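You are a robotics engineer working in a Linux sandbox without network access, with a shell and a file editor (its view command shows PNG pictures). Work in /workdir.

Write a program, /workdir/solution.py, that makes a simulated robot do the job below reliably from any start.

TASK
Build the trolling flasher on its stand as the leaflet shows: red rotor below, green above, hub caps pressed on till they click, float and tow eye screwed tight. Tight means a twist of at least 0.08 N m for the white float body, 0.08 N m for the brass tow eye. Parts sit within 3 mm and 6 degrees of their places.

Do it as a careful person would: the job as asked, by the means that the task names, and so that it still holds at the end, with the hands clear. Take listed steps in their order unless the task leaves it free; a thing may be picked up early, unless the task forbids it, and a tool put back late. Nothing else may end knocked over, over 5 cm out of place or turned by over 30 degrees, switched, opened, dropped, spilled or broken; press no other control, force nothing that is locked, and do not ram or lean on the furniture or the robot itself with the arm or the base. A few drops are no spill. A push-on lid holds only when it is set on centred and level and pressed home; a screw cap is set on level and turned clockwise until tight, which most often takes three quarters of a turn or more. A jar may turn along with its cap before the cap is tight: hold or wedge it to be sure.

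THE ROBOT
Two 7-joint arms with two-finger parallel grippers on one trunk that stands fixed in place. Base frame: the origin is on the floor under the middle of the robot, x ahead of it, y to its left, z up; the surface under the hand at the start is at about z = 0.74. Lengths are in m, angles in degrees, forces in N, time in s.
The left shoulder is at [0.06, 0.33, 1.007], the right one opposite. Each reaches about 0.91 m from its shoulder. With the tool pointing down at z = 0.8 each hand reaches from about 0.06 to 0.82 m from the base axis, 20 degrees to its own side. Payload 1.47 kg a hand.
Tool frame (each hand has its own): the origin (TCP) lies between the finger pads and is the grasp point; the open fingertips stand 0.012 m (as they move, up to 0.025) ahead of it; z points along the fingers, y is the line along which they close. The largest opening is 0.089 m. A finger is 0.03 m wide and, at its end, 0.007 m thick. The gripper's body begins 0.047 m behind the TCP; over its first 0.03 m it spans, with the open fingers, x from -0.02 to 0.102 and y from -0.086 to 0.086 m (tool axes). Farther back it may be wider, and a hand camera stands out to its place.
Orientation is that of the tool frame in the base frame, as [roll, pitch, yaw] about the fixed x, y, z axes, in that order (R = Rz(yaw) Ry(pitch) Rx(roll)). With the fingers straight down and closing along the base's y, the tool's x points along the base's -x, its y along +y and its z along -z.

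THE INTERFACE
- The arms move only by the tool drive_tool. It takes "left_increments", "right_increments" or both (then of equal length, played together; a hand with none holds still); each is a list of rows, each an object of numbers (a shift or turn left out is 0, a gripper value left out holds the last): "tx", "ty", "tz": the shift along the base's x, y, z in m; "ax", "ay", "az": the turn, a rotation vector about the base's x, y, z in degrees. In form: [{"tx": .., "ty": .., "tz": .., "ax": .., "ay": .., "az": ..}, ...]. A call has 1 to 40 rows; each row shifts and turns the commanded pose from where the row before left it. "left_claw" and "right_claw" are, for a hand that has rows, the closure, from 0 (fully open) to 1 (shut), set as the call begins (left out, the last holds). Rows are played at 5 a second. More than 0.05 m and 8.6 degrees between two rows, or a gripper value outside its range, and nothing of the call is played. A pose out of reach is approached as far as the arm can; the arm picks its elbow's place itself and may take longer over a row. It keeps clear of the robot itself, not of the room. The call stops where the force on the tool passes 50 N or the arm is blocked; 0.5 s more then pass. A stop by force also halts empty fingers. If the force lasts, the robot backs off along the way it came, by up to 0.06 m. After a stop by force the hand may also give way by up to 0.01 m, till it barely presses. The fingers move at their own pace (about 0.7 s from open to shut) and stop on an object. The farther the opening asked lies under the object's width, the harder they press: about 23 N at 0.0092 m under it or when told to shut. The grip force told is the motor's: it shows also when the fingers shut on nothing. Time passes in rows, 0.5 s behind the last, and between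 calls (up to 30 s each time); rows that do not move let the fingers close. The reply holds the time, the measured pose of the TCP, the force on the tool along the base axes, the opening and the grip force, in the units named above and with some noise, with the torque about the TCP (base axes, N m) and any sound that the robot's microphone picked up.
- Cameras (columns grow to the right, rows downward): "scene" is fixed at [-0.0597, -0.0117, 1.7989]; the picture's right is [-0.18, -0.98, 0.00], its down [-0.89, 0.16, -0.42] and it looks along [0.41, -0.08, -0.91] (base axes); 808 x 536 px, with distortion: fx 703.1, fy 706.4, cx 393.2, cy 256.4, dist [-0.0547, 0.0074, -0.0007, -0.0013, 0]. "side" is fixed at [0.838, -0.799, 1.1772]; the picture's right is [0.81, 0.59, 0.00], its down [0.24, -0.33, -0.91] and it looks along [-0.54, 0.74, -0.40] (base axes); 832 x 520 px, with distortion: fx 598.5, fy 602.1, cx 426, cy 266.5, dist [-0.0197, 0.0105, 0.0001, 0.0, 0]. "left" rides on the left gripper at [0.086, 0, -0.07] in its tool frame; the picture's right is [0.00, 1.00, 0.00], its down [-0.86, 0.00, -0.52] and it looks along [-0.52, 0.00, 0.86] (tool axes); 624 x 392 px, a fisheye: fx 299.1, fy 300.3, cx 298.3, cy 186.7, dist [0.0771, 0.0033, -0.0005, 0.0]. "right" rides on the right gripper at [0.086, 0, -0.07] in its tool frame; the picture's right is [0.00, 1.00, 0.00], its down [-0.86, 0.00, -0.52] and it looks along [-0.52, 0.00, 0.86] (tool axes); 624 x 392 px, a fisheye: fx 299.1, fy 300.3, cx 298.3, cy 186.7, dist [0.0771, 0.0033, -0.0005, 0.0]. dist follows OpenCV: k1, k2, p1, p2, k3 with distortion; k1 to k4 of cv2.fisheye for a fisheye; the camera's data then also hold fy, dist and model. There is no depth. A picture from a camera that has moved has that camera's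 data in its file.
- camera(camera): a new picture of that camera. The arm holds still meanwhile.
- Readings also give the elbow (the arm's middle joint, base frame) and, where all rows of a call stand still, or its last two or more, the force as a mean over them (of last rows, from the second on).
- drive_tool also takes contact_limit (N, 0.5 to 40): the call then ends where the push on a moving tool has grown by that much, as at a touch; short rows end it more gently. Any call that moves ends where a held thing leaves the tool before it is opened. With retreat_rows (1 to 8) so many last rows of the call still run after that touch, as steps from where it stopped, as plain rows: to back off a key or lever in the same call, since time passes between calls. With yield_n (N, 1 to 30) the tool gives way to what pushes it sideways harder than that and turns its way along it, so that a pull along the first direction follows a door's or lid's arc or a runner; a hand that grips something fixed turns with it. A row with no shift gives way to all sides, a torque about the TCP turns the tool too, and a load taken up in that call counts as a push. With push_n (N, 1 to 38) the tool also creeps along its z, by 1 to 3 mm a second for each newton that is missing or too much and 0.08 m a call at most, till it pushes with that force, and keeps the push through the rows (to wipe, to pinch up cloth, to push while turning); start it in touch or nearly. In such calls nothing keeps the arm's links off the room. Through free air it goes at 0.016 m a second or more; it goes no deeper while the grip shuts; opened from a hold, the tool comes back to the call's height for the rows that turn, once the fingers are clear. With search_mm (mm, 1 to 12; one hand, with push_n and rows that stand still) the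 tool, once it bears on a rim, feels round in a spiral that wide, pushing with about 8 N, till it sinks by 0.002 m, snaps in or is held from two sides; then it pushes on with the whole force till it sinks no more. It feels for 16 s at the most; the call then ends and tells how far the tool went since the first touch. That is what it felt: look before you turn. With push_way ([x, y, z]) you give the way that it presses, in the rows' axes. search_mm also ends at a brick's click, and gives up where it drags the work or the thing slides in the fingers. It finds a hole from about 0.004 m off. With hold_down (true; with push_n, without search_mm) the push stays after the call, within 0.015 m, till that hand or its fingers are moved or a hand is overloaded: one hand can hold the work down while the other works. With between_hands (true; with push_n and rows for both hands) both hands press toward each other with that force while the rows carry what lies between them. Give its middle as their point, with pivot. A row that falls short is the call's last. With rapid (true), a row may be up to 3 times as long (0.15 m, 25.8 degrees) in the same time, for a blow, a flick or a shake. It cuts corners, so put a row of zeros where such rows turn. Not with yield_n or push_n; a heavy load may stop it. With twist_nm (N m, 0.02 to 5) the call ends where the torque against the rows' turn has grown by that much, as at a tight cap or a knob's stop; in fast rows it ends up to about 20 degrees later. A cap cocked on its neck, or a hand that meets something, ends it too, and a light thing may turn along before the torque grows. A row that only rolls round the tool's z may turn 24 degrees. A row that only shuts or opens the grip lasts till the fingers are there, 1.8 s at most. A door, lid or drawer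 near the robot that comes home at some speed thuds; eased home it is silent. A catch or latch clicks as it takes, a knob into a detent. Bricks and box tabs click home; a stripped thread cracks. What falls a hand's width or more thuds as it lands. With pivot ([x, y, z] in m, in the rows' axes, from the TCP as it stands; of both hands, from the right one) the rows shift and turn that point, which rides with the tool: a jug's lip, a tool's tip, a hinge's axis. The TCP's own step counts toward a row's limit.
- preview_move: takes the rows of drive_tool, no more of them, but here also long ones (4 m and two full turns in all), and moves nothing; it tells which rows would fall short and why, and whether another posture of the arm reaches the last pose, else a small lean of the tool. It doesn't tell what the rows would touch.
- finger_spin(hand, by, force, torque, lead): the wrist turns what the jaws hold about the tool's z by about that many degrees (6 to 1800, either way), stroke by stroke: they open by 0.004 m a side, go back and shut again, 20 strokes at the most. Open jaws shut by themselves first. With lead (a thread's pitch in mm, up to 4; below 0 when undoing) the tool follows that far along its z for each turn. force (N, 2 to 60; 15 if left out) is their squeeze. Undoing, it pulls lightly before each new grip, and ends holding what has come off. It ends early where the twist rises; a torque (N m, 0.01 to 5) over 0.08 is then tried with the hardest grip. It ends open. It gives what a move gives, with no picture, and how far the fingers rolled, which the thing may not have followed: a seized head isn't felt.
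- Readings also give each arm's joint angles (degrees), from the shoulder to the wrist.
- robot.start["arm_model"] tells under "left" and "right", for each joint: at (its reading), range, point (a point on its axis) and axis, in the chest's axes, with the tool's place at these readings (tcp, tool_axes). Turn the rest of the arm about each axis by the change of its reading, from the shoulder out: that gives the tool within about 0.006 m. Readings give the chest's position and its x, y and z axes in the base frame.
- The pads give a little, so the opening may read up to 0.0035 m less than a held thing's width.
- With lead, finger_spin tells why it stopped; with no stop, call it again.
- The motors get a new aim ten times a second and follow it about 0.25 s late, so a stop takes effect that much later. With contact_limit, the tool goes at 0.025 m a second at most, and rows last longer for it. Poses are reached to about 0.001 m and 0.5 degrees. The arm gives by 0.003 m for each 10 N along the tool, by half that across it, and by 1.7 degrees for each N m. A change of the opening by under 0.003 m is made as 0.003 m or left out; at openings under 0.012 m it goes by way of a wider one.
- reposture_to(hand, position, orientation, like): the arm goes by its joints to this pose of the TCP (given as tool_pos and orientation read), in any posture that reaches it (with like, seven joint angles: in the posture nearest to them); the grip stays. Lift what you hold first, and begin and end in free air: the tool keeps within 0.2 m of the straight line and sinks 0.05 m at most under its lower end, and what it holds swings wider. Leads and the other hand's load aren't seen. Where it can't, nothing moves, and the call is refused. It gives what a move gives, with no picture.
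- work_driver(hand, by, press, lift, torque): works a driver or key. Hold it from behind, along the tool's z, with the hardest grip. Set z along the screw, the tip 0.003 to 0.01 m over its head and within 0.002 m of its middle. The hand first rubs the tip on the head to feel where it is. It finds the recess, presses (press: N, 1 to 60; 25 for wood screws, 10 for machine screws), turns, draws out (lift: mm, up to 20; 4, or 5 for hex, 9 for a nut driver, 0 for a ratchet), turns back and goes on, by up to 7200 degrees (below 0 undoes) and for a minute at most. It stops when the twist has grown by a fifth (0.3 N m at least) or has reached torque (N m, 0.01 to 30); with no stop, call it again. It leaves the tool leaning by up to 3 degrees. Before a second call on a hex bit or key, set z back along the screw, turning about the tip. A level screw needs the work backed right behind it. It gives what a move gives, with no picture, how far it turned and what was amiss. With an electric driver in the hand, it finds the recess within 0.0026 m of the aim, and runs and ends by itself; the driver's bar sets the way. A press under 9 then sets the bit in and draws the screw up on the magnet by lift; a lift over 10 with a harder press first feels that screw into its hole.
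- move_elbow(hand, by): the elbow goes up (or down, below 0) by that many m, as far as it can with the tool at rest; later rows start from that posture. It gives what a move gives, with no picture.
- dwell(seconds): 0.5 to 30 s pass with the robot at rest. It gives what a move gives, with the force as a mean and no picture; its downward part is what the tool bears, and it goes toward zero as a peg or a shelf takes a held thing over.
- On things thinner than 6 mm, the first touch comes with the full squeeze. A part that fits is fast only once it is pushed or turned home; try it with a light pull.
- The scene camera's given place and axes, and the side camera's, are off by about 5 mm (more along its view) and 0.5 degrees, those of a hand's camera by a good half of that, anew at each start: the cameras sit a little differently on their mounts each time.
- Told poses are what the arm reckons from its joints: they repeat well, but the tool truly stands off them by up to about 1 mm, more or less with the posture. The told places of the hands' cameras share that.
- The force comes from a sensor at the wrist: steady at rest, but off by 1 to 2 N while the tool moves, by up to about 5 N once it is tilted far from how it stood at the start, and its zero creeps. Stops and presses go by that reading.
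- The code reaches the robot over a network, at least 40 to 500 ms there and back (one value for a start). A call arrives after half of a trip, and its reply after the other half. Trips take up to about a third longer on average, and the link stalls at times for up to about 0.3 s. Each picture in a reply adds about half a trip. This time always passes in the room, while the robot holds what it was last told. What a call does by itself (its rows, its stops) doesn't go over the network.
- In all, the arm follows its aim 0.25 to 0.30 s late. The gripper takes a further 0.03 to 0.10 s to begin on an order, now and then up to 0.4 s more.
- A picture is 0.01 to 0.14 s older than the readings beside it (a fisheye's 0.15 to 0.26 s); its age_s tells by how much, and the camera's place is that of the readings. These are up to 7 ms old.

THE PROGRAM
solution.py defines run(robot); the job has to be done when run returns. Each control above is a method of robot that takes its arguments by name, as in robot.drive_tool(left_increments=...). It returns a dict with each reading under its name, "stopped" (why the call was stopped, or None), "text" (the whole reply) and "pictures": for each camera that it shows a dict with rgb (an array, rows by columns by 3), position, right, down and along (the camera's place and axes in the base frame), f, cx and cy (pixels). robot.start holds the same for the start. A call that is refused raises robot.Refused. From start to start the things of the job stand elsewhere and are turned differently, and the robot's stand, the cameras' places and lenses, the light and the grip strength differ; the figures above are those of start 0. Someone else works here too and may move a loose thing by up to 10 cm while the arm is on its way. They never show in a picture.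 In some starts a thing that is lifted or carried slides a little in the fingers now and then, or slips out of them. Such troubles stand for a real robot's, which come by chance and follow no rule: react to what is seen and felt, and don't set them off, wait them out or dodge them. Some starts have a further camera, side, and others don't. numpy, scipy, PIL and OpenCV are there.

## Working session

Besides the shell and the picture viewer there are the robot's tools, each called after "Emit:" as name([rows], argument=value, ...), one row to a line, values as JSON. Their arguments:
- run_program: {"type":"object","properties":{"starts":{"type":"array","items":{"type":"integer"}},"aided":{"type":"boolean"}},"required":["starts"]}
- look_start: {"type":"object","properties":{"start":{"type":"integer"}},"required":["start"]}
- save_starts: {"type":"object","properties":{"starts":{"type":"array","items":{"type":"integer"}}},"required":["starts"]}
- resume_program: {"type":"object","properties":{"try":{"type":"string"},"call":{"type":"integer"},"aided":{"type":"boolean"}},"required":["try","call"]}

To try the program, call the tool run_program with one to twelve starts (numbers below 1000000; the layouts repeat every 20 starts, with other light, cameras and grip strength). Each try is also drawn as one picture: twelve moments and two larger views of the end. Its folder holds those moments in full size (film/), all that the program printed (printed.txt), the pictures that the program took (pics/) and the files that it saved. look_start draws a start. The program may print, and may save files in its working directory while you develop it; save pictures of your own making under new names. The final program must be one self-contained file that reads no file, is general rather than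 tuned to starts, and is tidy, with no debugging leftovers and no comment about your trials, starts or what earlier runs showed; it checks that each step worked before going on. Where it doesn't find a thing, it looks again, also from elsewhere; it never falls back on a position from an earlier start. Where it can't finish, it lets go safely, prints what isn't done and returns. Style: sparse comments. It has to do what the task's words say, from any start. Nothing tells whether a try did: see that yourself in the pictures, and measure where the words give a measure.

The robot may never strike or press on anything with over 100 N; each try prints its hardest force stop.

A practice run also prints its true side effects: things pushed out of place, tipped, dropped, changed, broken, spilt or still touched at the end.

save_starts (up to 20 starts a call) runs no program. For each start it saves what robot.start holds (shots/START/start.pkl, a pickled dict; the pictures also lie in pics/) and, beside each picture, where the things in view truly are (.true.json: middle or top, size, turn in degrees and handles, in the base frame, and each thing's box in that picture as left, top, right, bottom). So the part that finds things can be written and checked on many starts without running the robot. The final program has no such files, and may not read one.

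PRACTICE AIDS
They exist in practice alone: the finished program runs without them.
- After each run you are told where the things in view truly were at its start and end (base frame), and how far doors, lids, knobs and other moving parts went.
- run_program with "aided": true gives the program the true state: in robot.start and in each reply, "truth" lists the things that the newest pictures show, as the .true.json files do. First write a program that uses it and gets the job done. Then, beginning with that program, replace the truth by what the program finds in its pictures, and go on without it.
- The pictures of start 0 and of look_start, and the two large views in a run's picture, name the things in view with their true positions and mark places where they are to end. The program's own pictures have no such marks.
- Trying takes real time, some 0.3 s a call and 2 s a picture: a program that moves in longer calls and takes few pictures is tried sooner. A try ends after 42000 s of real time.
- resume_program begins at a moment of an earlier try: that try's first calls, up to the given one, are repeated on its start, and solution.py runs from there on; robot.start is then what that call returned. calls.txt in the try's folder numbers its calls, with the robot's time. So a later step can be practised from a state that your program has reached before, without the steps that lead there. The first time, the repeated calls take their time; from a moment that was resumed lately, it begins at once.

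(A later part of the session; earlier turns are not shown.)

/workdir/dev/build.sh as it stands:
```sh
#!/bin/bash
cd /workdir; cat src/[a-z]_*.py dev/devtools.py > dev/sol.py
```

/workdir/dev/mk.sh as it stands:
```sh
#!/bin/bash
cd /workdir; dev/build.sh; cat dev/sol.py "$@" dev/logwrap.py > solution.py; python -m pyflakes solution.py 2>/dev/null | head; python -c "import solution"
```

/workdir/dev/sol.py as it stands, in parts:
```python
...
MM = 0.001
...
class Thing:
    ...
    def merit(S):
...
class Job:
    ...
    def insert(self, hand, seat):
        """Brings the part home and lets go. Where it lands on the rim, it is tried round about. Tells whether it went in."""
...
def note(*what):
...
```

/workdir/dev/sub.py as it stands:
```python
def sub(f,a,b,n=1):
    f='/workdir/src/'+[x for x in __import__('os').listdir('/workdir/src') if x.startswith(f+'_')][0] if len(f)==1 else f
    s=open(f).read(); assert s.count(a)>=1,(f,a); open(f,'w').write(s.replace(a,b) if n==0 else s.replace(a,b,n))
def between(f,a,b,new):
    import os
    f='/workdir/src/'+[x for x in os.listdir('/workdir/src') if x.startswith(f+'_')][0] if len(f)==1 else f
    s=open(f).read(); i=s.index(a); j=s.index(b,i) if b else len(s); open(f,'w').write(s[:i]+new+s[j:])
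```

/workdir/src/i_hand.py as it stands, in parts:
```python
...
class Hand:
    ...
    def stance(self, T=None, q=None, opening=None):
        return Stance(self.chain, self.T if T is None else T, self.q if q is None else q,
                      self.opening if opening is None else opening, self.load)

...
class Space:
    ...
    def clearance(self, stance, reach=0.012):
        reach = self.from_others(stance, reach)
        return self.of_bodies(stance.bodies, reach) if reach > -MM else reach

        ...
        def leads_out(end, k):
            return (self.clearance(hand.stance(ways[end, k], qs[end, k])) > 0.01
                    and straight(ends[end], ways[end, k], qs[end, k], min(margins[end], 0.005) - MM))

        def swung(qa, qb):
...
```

```bash
cd /workdir; sed -n 361,720p src/l_job.py; cat dev/devtools.py dev/logwrap.py dev/sub.py
```

```text
            grasps = rough_grasps(kind, thing.T) if rough else grasps_of(kind)
            plan = plan_pick(self.holds(thing, grasps), 'move', lambda hand: 0, lambda hand, g: (0,))
            if plan:
                hand = self.pick(thing, views, plan)
                self.lift(hand)
                self.put_down(hand)
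                raise Setback(f'the {kind.name} had to be moved into the open')
        raise Lost(f'there is no {kind.name} to be had')

    def put_down(self, hand):
        """Lays the held part where there is room, upright if the grip allows."""
        kind, space = hand.held, self.space()
        spots, ups = space.open_spots(), [*(kind.ups or [Z]), -hand.grip[2, :3]]
        for drop, up in itertools.product((0.001, 0.005, 0.012), ups):
            places = rests(kind, up, spots, drop, space)
            found = len(places) and Holds(hand, present_grasp(hand), places, space, False).exact(0)
            if found and self.get_to(hand, shifted(found[1], Z * 0.03) @ inv(hand.grip)):
                hand.feel(shifted(hand.order, Z * -0.031), 0.003, 3)
                self.loose.append(Thing(kind, hand.T @ hand.grip, merit=np.inf))
                self.offered, self.unseen = None, False
                note('put down', found[1][:3, 3], 'up', up, 'drop', drop / MM, (hand.T @ hand.grip - found[1])[:3, 3] / MM)
                hand.let_go()
                return hand.glide(backed(hand.order, STANDOFF))
        raise Setback(f'there is no place to lay the {kind.name} down')

    def hand_over(self, giver):
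        taker, kind, ends = giver.other, giver.held, self.ends()
        grasps = grasps_of(kind)
        found = taking_over(inv(giver.grip), giver.width, ends[taker])
        place = found and plan_meeting(giver, grasps.T[found[1]], grasps.width[found[1]], self.space())
        if place is None:
            self.put_down(giver)
            raise Setback(f'the {kind.name} cannot be handed over as it is held')
        g = found[1]
        note('hand over', found[0], 'width', grasps.width[g], 'q', grasps.cost[g], 'at', place[:3, 3])
        self.open_up(taker)
        self.travel(giver, place @ inv(giver.grip))
        self.stand_off(taker, giver.T @ giver.grip @ grasps.T[g], grasps.width[g])
        views, before = [taker.look(), giver.look()], giver.T @ giver.grip
        T, offsets = fit_held(giver, views, 0.8)
        show('hand over', views, [(kind.shape, T)], apply(T, kind.core), 0.04)
        giver.grip = inv(giver.T) @ shifted(T, offsets[1])
        T = shifted(T, offsets[0])
        if moved_much(kind, giver.T @ giver.grip, before):
            if taking_over(inv(giver.grip), giver.width, ends[taker], g) is None:
                raise Setback(f'the {kind.name} has slid in the fingers')
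            self.stand_off(taker, T @ grasps.T[g], grasps.width[g])
        self.grasp(taker, kind, grasps, g, T @ grasps.T[g], [(kind.shape, T)] + gripper(T @ inv(giver.grip), giver.opening))
        giver.let_go()
        giver.glide(backed(giver.order, STANDOFF))

    # Setting it on

    def seat_for(self, hand, seats):
        """The seat on which the hand can set its part as it holds it, or None."""
        if hand.held.sort in SCREWED:
            seats = seats[np.abs(hand.chain.roll(seats @ inv(hand.grip))) < 45]
        found = hand.sets and len(seats) and Holds(hand, present_grasp(hand), seats, self.space(), True).exact(0)
        return found[1] if found else None

    def sight(self, views, loose):
        """Finds the tower in the views, and lines them up with the first. Returns how far off its model is."""
        F = pose(None, [*self.room.stand[:2, 3], self.tower.top()])
        shape, rest = self.tower.landmark(F)
        for view in views:
            view.blockers = rest + loose

        def fit(spin):
            T, offsets = refine(shape, F @ pose(turn(Z * spin)), views, (10, 5, 3, 2, 2), (4, 4, 0.7, 1, 1, 8), play=1.0,
                                pivot=np.zeros(3))
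            return judge(shape, T, views, offsets), T, offsets

        best = fit(0)
        for spins in self.tower.spins():
            if not borne_out(best[0], 0.85, 0.62):
                other = max(map(fit, spins), key=lambda found: found[0][0])
                note('spun?', best[0][:3], other[0][:3], turn_of(other[1]))
                best = other if other[0][0] > best[0][0] and sum(other[0][1:3]) > sum(best[0][1:3]) else best
        verdict, T, offsets = best
        note('sight', (T[:3, 3] + offsets[0] - F[:3, 3]) / MM, turn_of(T), 'apart', (offsets[1] - offsets[0]) / MM, *verdict[1:3])
        if not borne_out(verdict, 0.62, 0.3):
            show('no tower', views, [(shape, T)], F[:3, 3], 0.06)
            raise Lost('the stand is not as it was')
        T = shifted(T, offsets[0])
        for view, offset in zip(views, offsets):
            view.trim = offsets[0] - offset
            view.T, view.blockers = shifted(view.T, view.trim), rest + [(shape, T)]
        return T @ inv(F)

    def aim(self, hand):
        """Measures the held part and the tower against each other. Returns the sighting and its views."""
        views = [hand.look(), hand.other.look()]
        D = self.sight(views, [(hand.held.shape, hand.T @ hand.grip)])
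        hand.grip = inv(hand.T) @ fit_held(hand, views, 0.25)[0]
        show('aim ' + hand.held.name, views, [(hand.held.shape, hand.T @ hand.grip), views[0].blockers[-1]], apply(hand.T, hand.grip[:3, 3]), 0.035, 360)
        return D, views

    def watch(self, hand, seat):
        """Takes the other hand to where it sees the part go in, out of the way of all that follows."""
        entry, T = self.tower.entry(), seat @ inv(hand.grip)
        mouth = apply(seat, Z * entry)
        poses = [shifted(T, Z * h) for h in np.linspace(0, entry + 0.035, 3 + int(entry / 0.02))]
        if hand.held.sort in SCREWED:
            poses += [turned(shifted(T, Z * h), turn(Z * a), mouth) for h in (0, 0.035) for a in range(-90, 91, 30) if a]
        self.look_at(hand.other, mouth + box((-0.005, 0.005), (-0.005, 0.005), (0, 0.004, 0.009)),
                     bodies_of(self.tower.parts) + gripper(shifted(T, Z * (entry + 0.004)), hand.width),
                     [hand.stance(S, opening=swivel_opening(hand)) for S in poses],
                     side=apply(hand.T, MOUNT[:3, 3]) - mouth, rise=30)

    def set_on(self, hand, nominal):
        kind, grip, above = hand.held, hand.grip, over(hand, nominal, self.tower.entry() + 0.022)
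        if (backed(hand.other.T, 0.1) - self.room.stand)[1, 3] * hand.other.side < 0.03:
            self.park(hand.other, [hand.stance()])
        self.travel(hand, above)
        self.watch(hand, nominal)
        D, views = self.aim(hand)
        if gap(D @ nominal, nominal)[0] > 0.007 or kind.sort == 'vane' and abs(heading(D[:3, 0])) > 6:
            self.tower.follow(D)
            raise Setback('the tower has shifted')
        if moved_much(kind, grip, hand.grip) and self.seat_for(hand, np.array([nominal])) is None:
            raise Setback(f'the {kind.name} has slid in the fingers')
        self.offered = inv(self.room.stand) @ nominal
        if not self.insert(hand, D @ nominal):
            hand.glide(shifted(hand.order, Z * 0.015))
            raise Setback(f'the {kind.name} does not go in')
        later = [hand.look(), hand.other.look()]
        for view, before in zip(later, views):
            view.T, view.blockers = shifted(view.T, before.trim), before.blockers
        T = self.find_on_tower(later, [D @ nominal], [0])
        if T is None and kind.sort == 'eye' and self.fastened:
            T = D @ nominal
        if T is None or not self.accept(T, D):
            self.tower.follow(D)
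            if not self.mend():
                raise Lost(f'the {kind.name} is not in its place')

    def insert(self, hand, seat):
        """Brings the part home and lets go. Where it lands on the rim, it is tried round about. Tells whether it went in."""
        entry, screwed = self.tower.entry(), hand.held.sort in SCREWED
        hand.drive(line(hand.order, over(hand, seat, entry + 0.004), 0.01), rest=5 * screwed)
        free = hand.force[2]
        note('before descent', apply(inv(seat) @ hand.T, hand.grip[:3, 3]) / MM, 'entry', entry / MM, 'lean', angle(hand.T[:3, 2], -Z), free)
        for offset in PECKS:
            place = shifted(seat, offset)
            if offset.any():
                raised, height = shifted(hand.order, Z * 0.003), max(height_over(hand, seat) + 0.003, entry + 0.002)
                hand.drive([raised] + line(raised, over(hand, place, height), 0.01, 8))
            mouth = over(hand, place, max(entry - 0.008, 0))
            hand.drive(line(hand.order, mouth, 0.0015) + line(mouth, over(hand, place, -0.002), 0.003), contact_limit=6)
            note('down', apply(inv(seat) @ hand.T, hand.grip[:3, 3]) / MM, hand.force)
            if screwed and self.screw_on(hand, seat, free):
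                return True
            if not screwed and height_over(hand, seat) < entry - 0.003:
                self.push_home(hand, seat)
                return True
        return False

    def screw_on(self, hand, seat, free):
        """Screws the part down if it has taken the thread, so that a light pull feels the tower's weight."""
        turning, opening = Turning(hand, seat), swivel_opening(hand)
        turns, deeper = (4.2, 0) if hand.held.sort == 'float' else (6, 0.006)
        turning.to(90, 8, 0.0015, twist_nm=0.1)
        down = hand.order
        hand.drive([shifted(down, Z * 0.0055)], rest=6)
        note('pulled', turning.reached, hand.force[2] - free)
        if hand.force[2] > free - 0.8:
            return False
        with hand.leaving(opening, seat[:3, 2] * 0.035):
            hand.drive([down])
            self.fastened = turning.screw(180, opening, turns, deeper)
        return True

    def push_home(self, hand, seat):
        """Pushes a part that has gone in onto its seat. One that jams on a rod slides down when it is let go."""
        sort, height, axis = hand.held.sort, height_over(hand, seat), seat[:3, 2]
        with hand.leaving(hand.width + 2 * LEEWAY, axis * 0.035):
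            if sort == 'cap':
                self.fastened = self.press(hand, seat)
            elif sort in ('keel', 'vane') and height > 0.002:
                hand.feel(shifted(hand.order, axis * -(height + 0.004)), 0.0015, 13)
                note('pushed on', height_over(hand, seat) / MM, hand.force)

    def press(self, hand, seat):
        """Presses a cap on. Tells whether it clicked."""
        for offset in PECKS[:5]:
            if height_over(hand, seat) > 0.004:
                hand.let_go(hand.width + 2 * LEEWAY + 2)
                hand.drive([shifted(hand.order, Z * 0.005)], rest=3)
                hand.feel(over(hand, shifted(seat, offset), 0.001), 0.003, 6)
                hand.jaws(0)
                note('freed', height_over(hand, seat) / MM, hand.opening)
        if height_over(hand, seat) > 0.004:
            return False
        self.rig.sounds = ''
        for limit in (22, 31, 40):
            hand.feel(shifted(hand.order, seat[:3, 2] * -0.036), 0.001, limit)
            note('pressed', limit, hand.T[:3, 3] / MM, self.rig.sounds)
            if 'snap' in self.rig.sounds or 'click' in self.rig.sounds:
                return True
        return False

    def tighten(self):
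        """Turns the topmost part tight with a new grip: the float by its body, as its thin rod slips in the fingers."""
        part = self.tower.parts[-1]
        plans = {hand: plan_stroke(hand, part, self.space(but=part)) for hand in self.hands}
        hand = min(plans, key=lambda hand: plans[hand][0])
        (cost, stroke), (grasp, span) = plans[hand], WRENCHES[part.kind.sort]
        note('wrench', hand.name, cost, stroke[0][1], stroke[-1][1])
        if cost == np.inf:
            raise Setback(f'the {part.kind.name} cannot be reached')
        self.park(hand.other, [hand.stance(T, q, OPEN) for T, q in stroke])
        self.stand_off(hand, stroke[0][0], grasp.width[0])
        shift = apply(self.last_look(hand, part, []), part.kind.core) - part.core
        T = shifted(part.T, shift)
        self.grasp(hand, part.kind, grasp, 0, shifted(stroke[0][0], shift), self.bodies(part))
        opening = swivel_opening(hand)
        with hand.leaving(opening, Z * 0.02):
            self.slack = not Turning(hand, T, span / 2).screw(span, opening, 5)
        hand.glide(backed(hand.order, STANDOFF))
        if self.slack:
            raise Setback(f'the {part.kind.name} does not get tight')
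        self.start_afresh()

    # Checking

    def find_on_tower(self, views, seats, heights):
        """The pose of the next part, if the views show it on or over one of the seats."""
        kind, fits = self.tower.wanted, []
        lean = 4 if kind.sort == 'vane' else 2
        for seat, height in itertools.product(seats, heights):
            for spin in range(0, 180, 30) if kind.sort == 'eye' else [0]:
                T = seat @ pose(turn(Z * spin), Z * height)
                for reaches in (8, 4, 3), (2, 2):
                    T, offsets = refine(kind.shape, T, views, reaches, (2, 2, 4, lean, lean, 15), play=0.4, pivot=np.zeros(3))
                    T = best_spin(kind, T, views) if kind.sort == 'hub' and reaches[0] > 2 else T
                fits.append((judge(kind.shape, T, views, offsets), T, seat))
        verdict, T, seat = max(fits, key=lambda fit: fit[0][0])
        note('on tower', kind.name, (inv(seat) @ T)[:3, 3] / MM, turn_of(inv(seat) @ T), *verdict[1:3])
        show('placed ' + kind.name, views, [(kind.shape, T), views[0].blockers[-1]], apply(seat, Z * 0.01), 0.04, 360)
        return T if borne_out(verdict, 0.5, 0.4) else None

    def accept(self, T, D):
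        """Counts the next part as built if it sits, and is fast where it has to be."""
        kind = self.tower.wanted
        seat = min(self.tower.seats(), key=lambda seat: sum(gap(D @ seat, T)))
        unheard = kind.sort == 'cap' and not self.fastened
        if not sits(kind, T, D @ seat) or unheard and self.setbacks < 4:
            return False
        self.undone += [f'no click from the {kind.name}'] * unheard
        spin = heading((inv(D) @ T @ inv(seat))[:3, 0]) if kind.sort in ('hub', 'eye') else 0
        self.tower.parts.append(Thing(kind, seat @ pose(turn(Z * spin)), 'built'))
        self.tower.follow(D)
        self.loose = [thing for thing in self.loose if not self.tower.touches(thing.core)]
        self.offered, self.unseen = None, False
        self.slack = kind.sort in SCREWED and not self.fastened
        self.start_afresh()
        return True

    def mend(self):
        """Looks whether the next part is on the tower, and goes on from there if it is."""
        kind, seats, entry = self.tower.wanted, self.tower.seats(), self.tower.entry()
        seats = seats if kind.sort == 'vane' else seats[:1]
        self.loose, self.unseen = [thing for thing in self.loose if thing.lie != 'built'], True
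        views = self.two_views(np.vstack([apply(T, box((-0.01, 0.01), (-0.01, 0.01), (0.005, 0.012))) for T in seats]), None, 35)
        self.unseen = False
        for view in views:
            view.claimed[:] = 0
        D = self.sight(views, [(kind.shape, seats[0])] * (kind.sort != 'vane'))
        T = self.find_on_tower(views, D @ seats, np.arange(0, entry + 0.002, 0.007))
        if T is None:
            self.tower.follow(D)
            return False
        if self.accept(T, D):
            return True
        thing, seat = Thing(kind, T, 'built'), D @ seats[0]
        self.loose = [thing] + [other for other in self.loose if norm(other.core - thing.core) > 0.012]
        plan = plan_fetch(self.holds(thing, grasps_of(kind)), self.ends(thing))
        if not plan:
            raise Lost(f'the {kind.name} is stuck on the tower')
        hand = self.pick(thing, views, plan)
        if kind.sort == 'cap' and plan.purpose == 'set' and height_over(hand, seat) < entry - 0.003:
            self.push_home(hand, seat)
        else:
            self.lift(hand)
        raise Setback(f'the {kind.name} did not sit right')

    # The whole of it

    def advance(self):
        """Takes the next part one stage further."""
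        hand = self.holder
        if hand and (not self.surveyed or self.setbacks - self.since > 2):
            return self.put_down(hand)
        if not self.surveyed:
            return self.survey()
        checkpoint(self)
        if hand:
            seat = self.seat_for(hand, self.tower.seats())
            return self.hand_over(hand) if seat is None else self.set_on(hand, seat)
        if self.slack and (self.setbacks < 3 or self.tower.complete):
            return self.tighten()
        if self.offered is None or not self.mend():
            self.fetch()

    def regroup(self):
        for hand in 2 * self.hands:
            self.park(hand, [hand.other.stance()])

    def withdraw(self, hand):
        for move in (self.put_down, self.park) if hand.held else (self.park,):
            try:
                move(hand)
            except (Setback, self.rig.robot.Refused):
                if hand.held:
                    hand.held = None
                    hand.feel(shifted(hand.order, Z * -0.3), 0.01, 4)
                    hand.let_go()

    def build(self):
        trouble, blocked = None, False
        while (self.slack or not self.tower.complete) and self.setbacks < 9:
            try:
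                if blocked:
                    blocked = False
                    self.regroup()
                self.advance()
            except (Setback, self.rig.robot.Refused) as setback:
                note('SETBACK', type(setback).__name__, setback)
                trouble, self.setbacks = setback, self.setbacks + 1
                self.surveyed &= not isinstance(setback, Lost)
                blocked, self.unseen = isinstance(setback, Blocked), self.offered is not None
        for hand in self.hands if self.room else ():
            self.withdraw(hand)
        left = [f'tightening the {part.kind.name}' for part in self.tower.parts[-1:] if self.slack]
        left += [name for name, _ in STEPS[len(self.tower.parts):]]
        if left:
            self.undone.append(', '.join(left) + f' ({trouble})')
        print('Not done: ' + '; '.join(self.undone) if self.undone else 'The flasher is built.')


def run(robot):
    resumed(Job, robot).build()


# ---- development only
import pickle as _pickle, time as _time, traceback as _tb, os as _os
_state = {'n': 0, 'time': 0, 'file': None, 'shown': 0}
_NAMED = {**{'kind ' + n: k for n, k in KINDS.items()}, **{'shape ' + n: k.shape for n, k in KINDS.items()},
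          'STAND': STAND, 'TRAY': TRAY, 'KEEL_TRAY': KEEL_TRAY}


class _P(_pickle.Pickler):
    def persistent_id(self, o):
        if isinstance(o, (Kind, Shape)):
            return next((n for n, x in _NAMED.items() if x is o), None)


class _U(_pickle.Unpickler):
    def persistent_load(self, n):
        return _NAMED[n]

    def find_class(self, module, name):
        return globals()[name] if name in ('Thing', 'Room') else super().find_class(module, name)


def _plain(o):
    if isinstance(o, (Thing, Room)): return ('@' + type(o).__name__, _plain(o.__dict__))
    if isinstance(o, dict): return {k: _plain(v) for k, v in o.items()}
    if isinstance(o, (list, tuple)): return type(o)(_plain(v) for v in o)
    return o


def _rich(o):
    if isinstance(o, tuple) and len(o) == 2 and isinstance(o[0], str) and o[0].startswith('@'):
        x = object.__new__(globals()[o[0][1:]]); x.__dict__.update(_rich(o[1])); return x
    if isinstance(o, dict): return {k: _rich(v) for k, v in o.items()}
    if isinstance(o, (list, tuple)): return type(o)(_rich(v) for v in o)
    return o


def save_state(f, o):
    with open(f, 'wb') as h: _P(h).dump(_plain(o))


def load_state(f):
    with open(f, 'rb') as h: return _rich(_U(h).load())


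def note(*what):
    with np.printoptions(precision=2, suppress=True, linewidth=200):
        text = f"[{_state['n']} t{_state['time']:.0f} c{_time.process_time():.0f}] " + ' '.join(str(round(float(w), 2) if isinstance(w, (float, np.floating)) else w) for w in what)
    text = text.replace('np.float64', '')
    text = __import__('re').sub(r'(\.\d\d)\d+', r'\1', text)
    text = ' '.join(text.split(' ')) if '\n' in text else ' '.join(text.split())
    if _state['file']:
        with open(_state['file'], 'a') as f: print(text, file=f)
    elif _os.environ.get('NOTES'): print(text)


def _crop(c, T, half, n, items, gamma=0.75):
    a = unit(T - c.eye); up = Z if abs(a[2]) < 0.97 else -c.T[:3, 1]; r = unit(np.cross(a, up)); d = np.cross(a, r)
    g = np.linspace(-half, half, n); A, B = np.meshgrid(g, g)
    uv = c.project(T + A.reshape(-1, 1) * r + B.reshape(-1, 1) * d).reshape(n, n, 2).astype(np.float32)
    im = (255 * (cv2.remap(c.rgb, uv[..., 0], uv[..., 1], cv2.INTER_CUBIC) / 255.) ** gamma).astype(np.uint8)
    for k, (shape, S) in enumerate(items):
        o = Outline(c, shape, S); P = apply(S, o.points) - c.eye; P = P * (norm(T - c.eye) / (P @ a))[:, None] + c.eye - T
        for p in P:
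            x, y = (p @ r + half) / (2 * half) * (n - 1), (p @ d + half) / (2 * half) * (n - 1)
            cv2.circle(im, (int(x * 16), int(y * 16)), 10, [(0, 255, 255), (255, 255, 0), (255, 255, 255)][k % 3], -1, cv2.LINE_AA, 4)
    return im


def show(name, views, items, centre, half=0.04, n=300):
    if not _state['file']: return
    im = np.hstack([_crop(v, centre, half, n, items) for v in views])
    cv2.putText(im, f"{_state['n']} {name}", (2, 12), 0, 0.45, (255, 255, 255))
    _state['shown'] += 1
    cv2.imwrite(f"show_{_state['n']:04d}_{_state['shown']:03d}_{name.replace(' ', '_')}.jpg", im[..., ::-1], [cv2.IMWRITE_JPEG_QUALITY, 92])


def checkpoint(job):
    note('======== step', len(job.tower.parts), job.tower.complete or job.tower.wanted.name, [h.name for h in job.hands if h.held])
    if _state['file']:
        save_state(f"state_{_state['n']:04d}.pkl", dict(room=job.room, loose=job.loose, parts=job.tower.parts, surveys=job.surveys, extra={k: getattr(job, k) for k in ('surveyed', 'setbacks', 'misses', 'fastened', 'offered', 'undone', 'unseen', 'slack', 'since')},
                   hands={h.name: {k: getattr(h, k) for k in ('mount', 'cast', 'bias', 'held', 'grip', 'width', 'sets', 'told', 'q', 'opening', 'sent', 'tried')} for h in job.hands}))


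def resumed(make, robot):
    if not robot.start.get('time', 1) or not _os.path.exists('/workdir/tmp/resume.txt'):
        return make(robot)
    import glob
    name, n = open('/workdir/tmp/resume.txt').read().split()
    now, robot.start = robot.start, _pickle.load(open(f'/workdir/shots/{int(name.split("start")[1].split("_")[0]) % 20}/start.pkl', 'rb'))
    with open(f'/workdir/runs/{name}/log.pkl', 'rb') as f:
        first = _pickle.load(f)[2]
    if 'arm_model' in first: robot.start = first
    job, state = make(robot), load_state(f'/workdir/runs/{name}/state_{int(n):04d}.pkl')
    job.room = job.tower.room = state['room']
    job.loose, job.tower.parts, job.surveys = state['loose'], state['parts'], state['surveys']
    job.__dict__.update(state.get('extra', {'surveyed': True}))
    for h in job.hands: h.__dict__.update({'sent': state['hands'][h.name]['told'], **state['hands'][h.name]})
    job.rig.call('dwell', seconds=0.5)
    return job


# ---- development only


_CAP = 2800


class _Logged:
    def __init__(self, robot):
        self.robot, self.Refused, self.start = robot, robot.Refused, robot.start
        self.file = open('log.pkl', 'wb')
        self.n = 0
        self.keep('start', {}, robot.start)

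    def keep(self, name, args, reply):
        if isinstance(reply, dict):
            reply = dict(reply)
            if 'pictures' in reply:
                reply['pictures'] = {k: {a: b for a, b in v.items() if a != 'rgb'} for k, v in reply['pictures'].items()}
        _pickle.dump((name, args, reply, _time.process_time()), self.file)
        self.file.flush()

    def __getattr__(self, name):
        def call(**args):
            try:
                reply = getattr(self.robot, name)(**args)
            except self.robot.Refused as e:
                self.keep(name, args, str(e))
                self.n += 1
                raise
            self.keep(name, args, reply)
            self.n += 1
            if isinstance(reply, dict) and 'time' in reply:
                _state['time'] = reply['time']
            _state['n'] = self.n
            if _state['time'] > _CAP:
                raise TimeoutError('development time cap')
            return reply
        return call


_run = run


def run(robot):
    _state['file'] = 'notes.txt'
    try:
        _run(_Logged(robot))
    except Exception:
        note(_tb.format_exc())
        print(_tb.format_exc()[-700:])
    import resource
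    print('cpu', round(_time.process_time()), 'calls', _state['n'], 'MB', resource.getrusage(0).ru_maxrss // 1024)
def sub(f,a,b,n=1):
    f='/workdir/src/'+[x for x in __import__('os').listdir('/workdir/src') if x.startswith(f+'_')][0] if len(f)==1 else f
    s=open(f).read(); assert s.count(a)>=1,(f,a); open(f,'w').write(s.replace(a,b) if n==0 else s.replace(a,b,n))
def between(f,a,b,new):
    import os
    f='/workdir/src/'+[x for x in os.listdir('/workdir/src') if x.startswith(f+'_')][0] if len(f)==1 else f
    s=open(f).read(); i=s.index(a); j=s.index(b,i) if b else len(s); open(f,'w').write(s[:i]+new+s[j:])
```

```bash
cd /workdir; cat > tmp/ed.py <<'E'
import sys; sys.path.insert(0,'/workdir/dev')
from sub import sub,between
sub('f',"""    if kind.flip is not None: note('flip', merit(T @ kind.flip) - merit(T))
    return kind.flip is not None and merit""","""    if kind.sort in ('hub', 'cap'): note('flip', merit(T @ kind.flip) - merit(T))
    return kind.sort in ('hub', 'cap') and merit""")
sub('i',"def swung(qa, qb):","def swung(qa, qb, widening):")
sub('i',"""            return all(self.clearance(hand.stance(poses[k], steps[k])) > 0.009 for k in order)
""","""            needed = 0.009 + widening * np.minimum(order, count - 1 - order).clip(max=5)
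            return all(self.clearance(hand.stance(poses[k], steps[k]), room + MM) > room for k, room in zip(order, needed))
""")
between('i',"        pairs = ((a, b) for a, b in pairs if leads_out(0, a)","            swings = [(ways[1, b]","""        attempts = ((a, b, widening) for widening in ((0,) if roundabout else (0.003, 0))
                    for a, b in pairs if leads_out(0, a) and leads_out(1, b))
        rng = np.random.default_rng(0)
        for a, b, widening in itertools.islice(itertools.cycle(attempts), 800) if roundabout else attempts:
""")
sub('i',"if all(swung(qa, qb) for qa","if all(swung(qa, qb, widening) for qa")
E
python tmp/ed.py; dev/build.sh; tail -32 src/i_hand.py; export OMP_NUM_THREADS=1; (python dev/mock.py 6 > tmp/ma.txt 2>&1 &  python dev/mock.py 9 > tmp/mb.txt 2>&1; wait); tail -4 tmp/ma.txt tmp/mb.txt
```

```text
            steps = np.linspace(qa, qb, count)
            poses = hand.chain.forward(steps)[0]
            points = poses[:, :3, 3]
            stray = np.linalg.norm(points - np.linspace(points[0], points[-1], count), axis=1).max()
            if stray > 0.18 or points[:, 2].min() < points[[0, -1], 2].min() - 0.04:
                return False
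            order = np.argsort(np.arange(1, count - 1) * 0.618 % 1) + 1
            needed = 0.009 + widening * np.minimum(order, count - 1 - order).clip(max=5)
            return all(self.clearance(hand.stance(poses[k], steps[k]), room + MM) > room for k, room in zip(order, needed))

        far, turned_by = gap(*ends)
        if far < 0.3 * MM and turned_by < 0.3:
            return []
        if (far < 0.08 and turned_by < 30 and np.abs(hand.q - qs[1, 0]).max() < 45 and not locks(hand.q, qs[1, 0])
                and straight(*ends, qs[1, 0], min(margins) - 2 * MM)):
            return [(goal, None)]
        detours = np.linalg.norm(WAYS_OUT, axis=1) + WAYS_OUT.any(1) * (0.06 + locks(qs, qs[:, :1]))
        pairs = sorted(itertools.product(*map(np.flatnonzero, usable)), key=lambda k: detours[0, k[0]] + detours[1, k[1]])
        attempts = ((a, b, widening) for widening in ((0,) if roundabout else (0.003, 0))
                    for a, b in pairs if leads_out(0, a) and leads_out(1, b))
        rng = np.random.default_rng(0)
        for a, b, widening in itertools.islice(itertools.cycle(attempts), 800) if roundabout else attempts:
            swings = [(ways[1, b], qs[1, b])]
            if roundabout:
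                via = qs[0, a] + rng.random() * (qs[1, b] - qs[0, a]) + rng.normal(size=7) * [22, 20, 0, 22, 25, 22, 30]
                via = np.clip(via, *(hand.chain.range + [15, -15]).T)
                swings.insert(0, (hand.chain.forward(via[None])[0][0], via))
                if via[3] < 40 or self.clearance(hand.stance(*swings[0]), 0.025) < 0.02:
                    continue
            if all(swung(qa, qb, widening) for qa, qb in itertools.pairwise([qs[0, a]] + [q for _, q in swings])):
                return [(ways[0, a], None)] * bool(a) + swings + [(goal, None)] * bool(b)
        return Nonetail: option used in invalid context -- 4
```

```bash
cd /workdir; for f in tmp/ma.txt tmp/mb.txt; do tail -n 4 $f | cut -c1-300; done; cat src/h_arm.py | sed -n 1,110p
```

```text
start 6 The flasher is built.
  sim 959 calls 621 pics 139 twists [np.float64(0.12), np.float64(0.14)] cpu 94
start 9 The flasher is built.
  sim 910 calls 590 pics 135 twists [np.float64(0.12), np.float64(0.13)] cpu 94
# -------------------------------------------------------------------- arms

HOME = np.array([0, 0, 0, 110, 0, 70, 0.0])
DOWN = np.diag([-1.0, 1.0, -1.0])


def lean_and_yaw(R):
    """Splits tool orientations into a lean from straight down (rotation vector) and a yaw."""
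    z = R[..., 2]
    axis = np.cross(-Z, z)
    lean = unit(axis + 1e-9 * X) * np.degrees(np.arctan2(np.linalg.norm(axis, axis=-1), -z[..., 2]))[..., None]
    upright = Rotation.from_rotvec(-lean, degrees=True).as_matrix() @ R @ DOWN
    return lean, np.degrees(np.arctan2(upright[..., 1, 0], upright[..., 0, 0]))


def locks(qa, qb):
    """Whether the wrist comes straight between two postures. Rows wind the arm up there."""
    return np.minimum(np.abs(qa[..., 5]), np.abs(qb[..., 5])) * np.sign(qa[..., 5] * qb[..., 5]) < 8


class Chain:
    """Kinematics of one arm, for many postures at once."""

    def __init__(self, model, chest):
        self.at, self.range = np.array(model['at']), np.array(model['range'])
        self.axes = unit(np.array(model['axis'])) @ chest[:3, :3].T
        self.points = apply(chest, np.array(model['point']))
        self.tool = chest @ pose(Rotation.from_matrix(np.array(model['tool_axes']).T).as_matrix(), model['tcp'])
        self.skew = np.array([np.cross(np.eye(3), a) for a in self.axes])
        self.shoulder = self.points[0]
        T, _, axes = self.forward(HOME[None])
        self.home_azimuth = heading(T[0, :3, 3] - self.shoulder)
        self.home_yaw = lean_and_yaw(T[0, :3, :3])[1]
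        self.sense = np.sign(axes[0, [0, 6], 2])

    def forward(self, q):
        a = np.radians(q - self.at)[..., None, None]
        turns = np.eye(3) + np.sin(a) * self.skew + (1 - np.cos(a)) * (self.skew @ self.skew)
        R, p = np.broadcast_to(np.eye(3), (len(q), 3, 3)), np.zeros((len(q), 3))
        points, axes = np.empty((len(q), 7, 3)), np.empty((len(q), 7, 3))
        for i in range(7):
            points[:, i], axes[:, i] = R @ self.points[i] + p, R @ self.axes[i]
            R = R @ turns[:, i]
            p = points[:, i] - R @ self.points[i]
        T = np.zeros((len(q), 4, 4))
        T[:, :3, :3], T[:, :3, 3], T[:, 3, 3] = R @ self.tool[:3, :3], R @ self.tool[:3, 3] + p, 1
        return T, points, axes

    def azimuth(self, T):
        wrist = T[..., :3, 3] - 0.22 * T[..., :3, 2] - self.shoulder
        return np.degrees(np.arctan2(wrist[..., 1], wrist[..., 0]))

    def roll(self, T):
        """Yaw of the tool from the middle of the wrist's range."""
        return wrap(lean_and_yaw(T[..., :3, :3])[1] - self.home_yaw - self.azimuth(T) + self.home_azimuth)

    def descend(self, q, goals):
        pull = np.array([0, 0, 2e-5, 0, 3e-6, 0, 0])
        for _ in range(18):
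            T, points, axes = self.forward(q)
            miss = np.c_[goals[:, :3, 3] - T[:, :3, 3],
                         0.2 * Rotation.from_matrix(goals[:, :3, :3] @ T[:, :3, :3].transpose(0, 2, 1)).as_rotvec()]
            J = np.concatenate([np.cross(axes, T[:, None, :3, 3] - points), 0.2 * axes], 2)
            H = J @ J.transpose(0, 2, 1) + np.diag(pull + 1e-4)
            step = np.linalg.solve(H, J @ miss[..., None] - (10 * pull * np.radians(q))[..., None])[..., 0]
            q = q + np.degrees(step) * np.minimum(1, 0.5 / (np.abs(step).max(1, keepdims=True) + 1e-9))
            q = np.c_[np.clip(q, *self.range.T)[:, :6], wrap(q[:, 6])]
        room = np.minimum(q - self.range[:, 0], self.range[:, 1] - q)
        cost = 2 * (np.maximum(0, 1 - room / [45, 45, 45, 25, 45, 45, 45]) ** 2).sum(1) + (q[:, 4] / 110) ** 2
        cost += 3 * np.maximum(0, 1 - np.abs(q[:, 5]) / 25) + np.maximum(0, 1 - q[:, 3] / 60) ** 2 * 8
        bad = (np.linalg.norm(miss, axis=1) > 0.005) | (room.min(1) < 9) | (q[:, 3] < 30) | (np.abs(q[:, 2]) > 35)
        return q, np.where(bad, np.inf, cost)

    def solve(self, goals):
        """Elbow-up postures for the tool poses, and a cost for each (infinite where out of reach)."""
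        seed = np.tile(HOME, (len(goals), 1))
        seed[:, 0] = self.sense[0] * wrap(self.azimuth(goals) - self.home_azimuth)
        seed[:, 6] = self.sense[1] * self.roll(goals)
        q, cost = self.descend(seed, goals)
        twisted = np.flatnonzero(np.abs(q[:, 4]) > 90)
        if len(twisted):
            seed = q[twisted] * [1, 1, 1, 1, 1, -1, 1] - np.sign(q[twisted, 4:5]) * [0, 0, 0, 0, 180, 0, 180]
            other, other_cost = self.descend(seed, goals[twisted])
            better = other_cost < cost[twisted]
            q[twisted[better]], cost[twisted[better]] = other[better], other_cost[better]
        return q, cost

    def posture(self, T):
        q, cost = self.solve(T[None])
        return q[0] if np.isfinite(cost[0]) else None

    def goes_on(self, q, T):
        """Whether rows take the arm from this posture to a pose nearby."""
        there = self.posture(T)
        return there is not None and np.abs(there - q).max() < 45

    def balls(self, q):
        """Middles of the balls (of BALL_RADII) that stand for the arm and its gripper."""
        (T,), (p,), (axes,) = self.forward(q[None])
        forearm = axes[4] * np.sign(axes[4] @ (p[4] - p[3]))
        return np.vstack([(p[1] + p[2]) / 2, p[2], p[3], p[4] - np.outer([0.32, 0.24, 0.16, 0.08, 0], forearm),
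                          apply(T, [[0, 0, -0.25], [0, 0, -0.17], [0, 0, -0.08], [0, 0, -0.01], [0.086, 0, -0.075]])])


BALL_RADII = np.array([70, 80, 85, 70, 65, 65, 70, 70, 55, 50, 90, 50, 30]) * MM
ARM_BALLS = np.arange(len(BALL_RADII)) < 8
```

```bash
cd /workdir; cp -r src tmp/src_c12; dev/mk.sh; wc solution.py; df -h /workdir | tail -1
```

```text
  2782  17219 138445 solution.py
/dev/vda        252G  4.8G   77G   6% /
```

Emit:
run_program(starts=[112,114,115,116,117,118])

```text
start 112: the program ran to its end; ended at 1224 s after 821 calls; force stops 0; side effects: fl bead is still touched; picture: runs/017_start112/film.png
truly, at the start (base frame, m): rigging stand middle [0.42, 0.07, 0.756], turned -71.0 degrees; yellow keel weight middle [0.407, 0.142, 0.754], turned -167.0 degrees; pink spacer bead middle [0.331, 0.33, 0.758], turned 149.0 degrees; pink spacer bead middle [0.434, 0.232, 0.758], turned 156.0 degrees; pink spacer bead middle [0.435, -0.163, 0.758], turned 12.0 degrees; red rotor hub middle [0.367, 0.463, 0.764], turned 28.0 degrees; red leaf vane middle [0.459, 0.462, 0.762], turned 54.0 degrees; red leaf vane middle [0.506, 0.371, 0.766], turned 0.0 degrees; red leaf vane middle [0.506, 0.309, 0.766], turned 0.0 degrees; red leaf vane middle [0.506, 0.247, 0.766], turned 0.0 degrees; green rotor hub middle [0.327, -0.338, 0.762], turned -78.0 degrees; green leaf vane middle [0.309, -0.08, 0.75], turned 97.0 degrees; green leaf vane middle [0.507, -0.169, 0.766], turned 0.0 degrees; green leaf vane middle [0.469, -0.258, 0.764], turned -144.0 degrees; green leaf vane middle [0.301, -0.249, 0.752], turned 169.0 degrees; red hub cap middle [0.39, 0.354, 0.757], turned -90.0 degrees
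truly, at the end (base frame, m): rigging stand middle [0.42, 0.07, 0.756], turned -71.0 degrees; yellow keel weight middle [0.42, 0.07, 0.799], turned 108.0 degrees; pink spacer bead middle [0.42, 0.07, 0.794], turned 171.0 degrees; pink spacer bead middle [0.42, 0.07, 0.887], turned -137.0 degrees; pink spacer bead middle [0.11, 0.117, 0.746], turned -159.0 degrees; red rotor hub middle [0.42, 0.07, 0.812], turned 8.0 degrees; red leaf vane middle [0.428, 0.017, 0.814], turned -81.0 degrees; red leaf vane middle [0.368, 0.062, 0.814], turned -172.0 degrees; red leaf vane middle [0.474, 0.077, 0.814], turned 8.0 degrees; red leaf vane middle [0.413, 0.123, 0.814], turned 99.0 degrees; green rotor hub middle [0.42, 0.07, 0.905], turned -162.0 degrees; green leaf vane middle [0.403, 0.12, 0.906], turned 108.0 degrees; green leaf vane middle [0.37, 0.053, 0.907], turned -161.0 degrees; green leaf vane middle [0.471, 0.086, 0.906], turned 18.0 degrees; green leaf vane middle [0.437, 0.019, 0.907], turned -72.0 degrees; red hub cap middle [0.42, 0.07, 0.83], turned 138.0 degrees
Not done: bead, eye (there is no bead to be had)
cpu 159 calls 821 MB 308

start 114: the program ran to its end; ended at 1237 s after 672 calls; force stops 1, the hardest at 50 N; side effects: none; picture: runs/017_start114/film.png
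truly, at the start (base frame, m): rigging stand middle [0.548, 0.025, 0.756], turned 163.0 degrees; yellow keel weight middle [0.49, 0.136, 0.783], turned 146.0 degrees; pink spacer bead middle [0.466, 0.433, 0.746], turned 142.0 degrees; pink spacer bead middle [0.447, 0.105, 0.746], turned -55.0 degrees; pink spacer bead middle [0.389, -0.14, 0.758], turned -5.0 degrees; red rotor hub middle [0.362, 0.35, 0.761], turned -76.0 degrees; red leaf vane middle [0.558, 0.474, 0.75], turned 96.0 degrees; red leaf vane middle [0.556, 0.321, 0.766], turned 0.0 degrees; red leaf vane middle [0.361, 0.243, 0.75], turned 63.0 degrees; red leaf vane middle [0.557, 0.197, 0.766], turned 0.0 degrees; green rotor hub middle [0.356, -0.365, 0.759], turned -158.0 degrees; green leaf vane middle [0.544, -0.151, 0.766], turned 5.0 degrees; green leaf vane middle [0.55, -0.213, 0.766], turned 5.0 degrees; green leaf vane middle [0.324, -0.283, 0.75], turned -173.0 degrees; green leaf vane middle [0.543, -0.331, 0.765], turned -97.0 degrees; red hub cap middle [0.44, 0.304, 0.757], turned -90.0 degrees
truly, at the end (base frame, m): rigging stand middle [0.548, 0.025, 0.756], turned 163.0 degrees; yellow keel weight middle [0.549, 0.024, 0.799], turned 162.0 degrees; pink spacer bead middle [0.549, 0.024, 0.794], turned -125.0 degrees; pink spacer bead middle [0.549, 0.024, 0.934], turned 100.0 degrees; red rotor hub middle [0.549, 0.024, 0.812], turned -19.0 degrees; red leaf vane middle [0.499, 0.041, 0.814], turned 161.0 degrees; red leaf vane middle [0.6, 0.006, 0.814], turned -19.0 degrees; red leaf vane middle [0.532, -0.026, 0.814], turned -109.0 degrees; red leaf vane middle [0.565, 0.075, 0.814], turned 73.0 degrees; green rotor hub middle [0.548, 0.025, 0.905], turned 177.0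 degrees; green leaf vane middle [0.495, 0.03, 0.907], turned 174.0 degrees; green leaf vane middle [0.549, -0.029, 0.907], turned -87.0 degrees; green leaf vane middle [0.602, 0.02, 0.907], turned -6.0 degrees; green leaf vane middle [0.553, 0.078, 0.906], turned 84.0 degrees; red hub cap middle [0.549, 0.024, 0.83], turned 111.0 degrees; green hub cap middle [0.548, 0.025, 0.923], turned -67.0 degrees
The flasher is built.
cpu 112 calls 672 MB 360

start 115: the program ran to its end; ended at 1294 s after 825 calls; force stops 1, the hardest at 50 N; side effects: none; picture: runs/017_start115/film.png
truly, at the start (base frame, m): rigging stand middle [0.435, 0.057, 0.756], turned 34.0 degrees; yellow keel weight middle [0.357, 0.211, 0.795], turned -105.0 degrees; pink spacer bead middle [0.298, 0.298, 0.758], turned -104.0 degrees; pink spacer bead middle [0.393, 0.191, 0.746], turned -167.0 degrees; pink spacer bead middle [0.285, -0.082, 0.758], turned -2.0 degrees; red rotor hub middle [0.327, 0.436, 0.764], turned 13.0 degrees; red leaf vane middle [0.52, 0.453, 0.75], turned -91.0 degrees; red leaf vane middle [0.456, 0.371, 0.766], turned 0.0 degrees; red leaf vane middle [0.456, 0.309, 0.766], turned 0.0 degrees; red leaf vane middle [0.456, 0.247, 0.766], turned 0.0 degrees; green rotor hub middle [0.27, -0.322, 0.763], turned -175.0 degrees; green leaf vane middle [0.452, -0.084, 0.762], turned 92.0 degrees; green leaf vane middle [0.457, -0.169, 0.766], turned 0.0 degrees; green leaf vane middle [0.457, -0.231, 0.766], turned 0.0 degrees; green leaf vane middle [0.457, -0.293, 0.766], turned 0.0 degrees; red hub cap middle [0.34, 0.354, 0.757], turned -90.0 degrees
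truly, at the end (base frame, m): rigging stand middle [0.435, 0.057, 0.756], turned 34.0 degrees; yellow keel weight middle [0.435, 0.057, 0.799], turned -147.0 degrees; pink spacer bead middle [0.435, 0.058, 0.794], turned 108.0 degrees; pink spacer bead middle [0.435, 0.057, 0.934], turned 177.0 degrees; red rotor hub middle [0.435, 0.057, 0.812], turned 26.0 degrees; red leaf vane middle [0.411, 0.105, 0.814], turned 117.0 degrees; red leaf vane middle [0.387, 0.033, 0.814], turned -153.0 degrees; red leaf vane middle [0.459, 0.009, 0.814], turned -63.0 degrees; red leaf vane middle [0.483, 0.081, 0.814], turned 27.0 degrees; green rotor hub middle [0.436, 0.057, 0.905], turned 120.0 degrees; green leaf vane middle [0.389, 0.031, 0.906], turned -150.0 degrees; green leaf vane middle [0.409, 0.104, 0.907], turned 119.0 degrees; green leaf vane middle [0.482, 0.084, 0.907], turned 30.0 degrees; green leaf vane middle [0.462, 0.011, 0.907], turned -60.0 degrees; red hub cap middle [0.435, 0.057, 0.83], turned -85.0 degrees; green hub cap middle [0.436, 0.057, 0.923], turned -51.0 degrees
The flasher is built.
cpu 158 calls 825 MB 374

start 116: the program ran to its end; ended at 1191 s after 722 calls; force stops 0; side effects: none; picture: runs/017_start116/film.png
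truly, at the start (base frame, m): rigging stand middle [0.545, -0.014, 0.756], turned 31.0 degrees; yellow keel weight middle [0.509, 0.122, 0.783], turned -160.0 degrees; pink spacer bead middle [0.543, 0.377, 0.758], turned -7.0 degrees; pink spacer bead middle [0.41, 0.127, 0.746], turned 169.0 degrees; pink spacer bead middle [0.41, -0.155, 0.758], turned -90.0 degrees; red rotor hub middle [0.393, 0.383, 0.764], turned 143.0 degrees; red leaf vane middle [0.489, 0.404, 0.762], turned 86.0 degrees; red leaf vane middle [0.556, 0.321, 0.766], turned 0.0 degrees; red leaf vane middle [0.6, 0.465, 0.75], turned -1.0 degrees; red leaf vane middle [0.488, 0.199, 0.758], turned 96.0 degrees; green rotor hub middle [0.422, -0.366, 0.764], turned 17.0 degrees; green leaf vane middle [0.557, -0.157, 0.766], turned 0.0 degrees; green leaf vane middle [0.485, -0.267, 0.762], turned 104.0 degrees; green leaf vane middle [0.557, -0.281, 0.766], turned 0.0 degrees; green leaf vane middle [0.533, -0.39, 0.752], turned -107.0 degrees; red hub cap middle [0.44, 0.304, 0.757], turned -90.0 degrees
truly, at the end (base frame, m): rigging stand middle [0.545, -0.014, 0.756], turned 31.0 degrees; yellow keel weight middle [0.545, -0.014, 0.799], turned 29.0 degrees; pink spacer bead middle [0.545, -0.014, 0.887], turned -6.0 degrees; pink spacer bead middle [0.545, -0.014, 0.794], turned -172.0 degrees; pink spacer bead middle [0.545, -0.014, 0.934], turned -167.0 degrees; red rotor hub middle [0.544, -0.014, 0.812], turned 122.0 degrees; red leaf vane middle [0.573, -0.06, 0.814], turned -58.0 degrees; red leaf vane middle [0.59, 0.015, 0.814], turned 33.0 degrees; red leaf vane middle [0.516, 0.031, 0.814], turned 122.0 degrees; red leaf vane middle [0.499, -0.043, 0.814], turned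 -148.0 degrees; green rotor hub middle [0.545, -0.014, 0.905], turned -61.0 degrees; green leaf vane middle [0.518, 0.032, 0.906], turned 120.0 degrees; green leaf vane middle [0.498, -0.04, 0.906], turned -150.0 degrees; green leaf vane middle [0.57, -0.062, 0.906], turned -62.0 degrees; green leaf vane middle [0.591, 0.013, 0.907], turned 31.0 degrees; red hub cap middle [0.544, -0.014, 0.83], turned 150.0 degrees
The flasher is built.
cpu 156 calls 722 MB 368

start 117: the program ran to its end; ended at 1427 s after 724 calls; force stops 0; side effects: none; picture: runs/017_start117/film.png
truly, at the start (base frame, m): rigging stand middle [0.448, 0.006, 0.756], turned 46.0 degrees; yellow keel weight middle [0.46, 0.126, 0.783], turned -100.0 degrees; pink spacer bead middle [0.404, 0.209, 0.758], turned 82.0 degrees; pink spacer bead middle [0.425, 0.129, 0.746], turned 51.0 degrees; pink spacer bead middle [0.44, -0.211, 0.758], turned -48.0 degrees; red rotor hub middle [0.404, 0.391, 0.764], turned 162.0 degrees; red leaf vane middle [0.563, 0.432, 0.75], turned -16.0 degrees; red leaf vane middle [0.556, 0.321, 0.766], turned 0.0 degrees; red leaf vane middle [0.556, 0.259, 0.766], turned 0.0 degrees; red leaf vane middle [0.557, 0.197, 0.766], turned 0.0 degrees; green rotor hub middle [0.445, -0.373, 0.764], turned -160.0 degrees; green leaf vane middle [0.557, -0.157, 0.766], turned 0.0 degrees; green leaf vane middle [0.574, -0.257, 0.759], turned -18.0 degrees; green leaf vane middle [0.348, -0.361, 0.745], turned 126.0 degrees; green leaf vane middle [0.557, -0.343, 0.766], turned 0.0 degrees; red hub cap middle [0.44, 0.304, 0.757], turned -90.0 degrees
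truly, at the end (base frame, m): rigging stand middle [0.448, 0.006, 0.756], turned 46.0 degrees; yellow keel weight middle [0.448, 0.006, 0.799], turned 44.0 degrees; pink spacer bead middle [0.448, 0.005, 0.934], turned -26.0 degrees; pink spacer bead middle [0.448, 0.006, 0.794], turned -56.0 degrees; pink spacer bead middle [0.449, 0.006, 0.887], turned -130.0 degrees; red rotor hub middle [0.449, 0.006, 0.812], turned -151.0 degrees; red leaf vane middle [0.422, 0.052, 0.814], turned 120.0 degrees; red leaf vane middle [0.475, -0.041, 0.814], turned -61.0 degrees; red leaf vane middle [0.402, -0.02, 0.814], turned -152.0 degrees; red leaf vane middle [0.496, 0.031, 0.814], turned 29.0 degrees; green rotor hub middle [0.448, 0.005, 0.905], turned -157.0 degrees; green leaf vane middle [0.426, 0.054, 0.907], turned 115.0 degrees; green leaf vane middle [0.399, -0.016, 0.907], turned -156.0 degrees; green leaf vane middle [0.498, 0.026, 0.907], turned 23.0 degrees; green leaf vane middle [0.469, -0.044, 0.907], turned -68.0 degrees; red hub cap middle [0.449, 0.006, 0.83], turned 49.0 degrees
The flasher is built.
cpu 154 calls 724 MB 323

start 118: the program ran to its end; ended at 1398 s after 842 calls; force stops 0; side effects: none; picture: runs/017_start118/film.png
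truly, at the start (base frame, m): rigging stand middle [0.435, 0.055, 0.756], turned 36.0 degrees; yellow keel weight middle [0.416, 0.173, 0.783], turned 24.0 degrees; pink spacer bead middle [0.362, 0.509, 0.746], turned -159.0 degrees; pink spacer bead middle [0.469, 0.178, 0.746], turned -164.0 degrees; pink spacer bead middle [0.336, -0.098, 0.758], turned 122.0 degrees; red rotor hub middle [0.39, 0.428, 0.764], turned -90.0 degrees; red leaf vane middle [0.435, 0.528, 0.75], turned 109.0 degrees; red leaf vane middle [0.506, 0.371, 0.766], turned 0.0 degrees; red leaf vane middle [0.506, 0.309, 0.766], turned 0.0 degrees; red leaf vane middle [0.43, 0.254, 0.758], turned 74.0 degrees; green rotor hub middle [0.288, -0.245, 0.752], turned -30.0 degrees; green leaf vane middle [0.507, -0.107, 0.766], turned 0.0 degrees; green leaf vane middle [0.507, -0.169, 0.766], turned 0.0 degrees; green leaf vane middle [0.507, -0.231, 0.766], turned 0.0 degrees; green leaf vane middle [0.494, -0.356, 0.754], turned -134.0 degrees; red hub cap middle [0.39, 0.354, 0.757], turned -90.0 degrees
truly, at the end (base frame, m): rigging stand middle [0.435, 0.055, 0.756], turned 36.0 degrees; yellow keel weight middle [0.436, 0.055, 0.799], turned -144.0 degrees; pink spacer bead middle [0.436, 0.055, 0.887], turned 61.0 degrees; pink spacer bead middle [0.335, -0.098, 0.758], turned 122.0 degrees; red rotor hub middle [0.435, 0.056, 0.812], turned -62.0 degrees; red leaf vane middle [0.409, 0.103, 0.814], turned 118.0 degrees; red leaf vane middle [0.387, 0.031, 0.814], turned -153.0 degrees; red leaf vane middle [0.482, 0.081, 0.814], turned 29.0 degrees; red leaf vane middle [0.46, 0.008, 0.814], turned -62.0 degrees; green rotor hub middle [0.436, 0.055, 0.905], turned -63.0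 degrees; green leaf vane middle [0.416, 0.103, 0.914], turned 115.0 degrees; green leaf vane middle [0.483, 0.08, 0.907], turned 28.0 degrees; green leaf vane middle [0.461, 0.008, 0.907], turned -63.0 degrees; green leaf vane middle [0.389, 0.028, 0.907], turned -149.0 degrees; red hub cap middle [0.435, 0.056, 0.83], turned 148.0 degrees; green hub cap middle [0.436, 0.055, 0.931], turned 149.0 degrees
Not done: green cap, bead, eye (the stand is not as it was)
cpu 149 calls 842 MB 358
```

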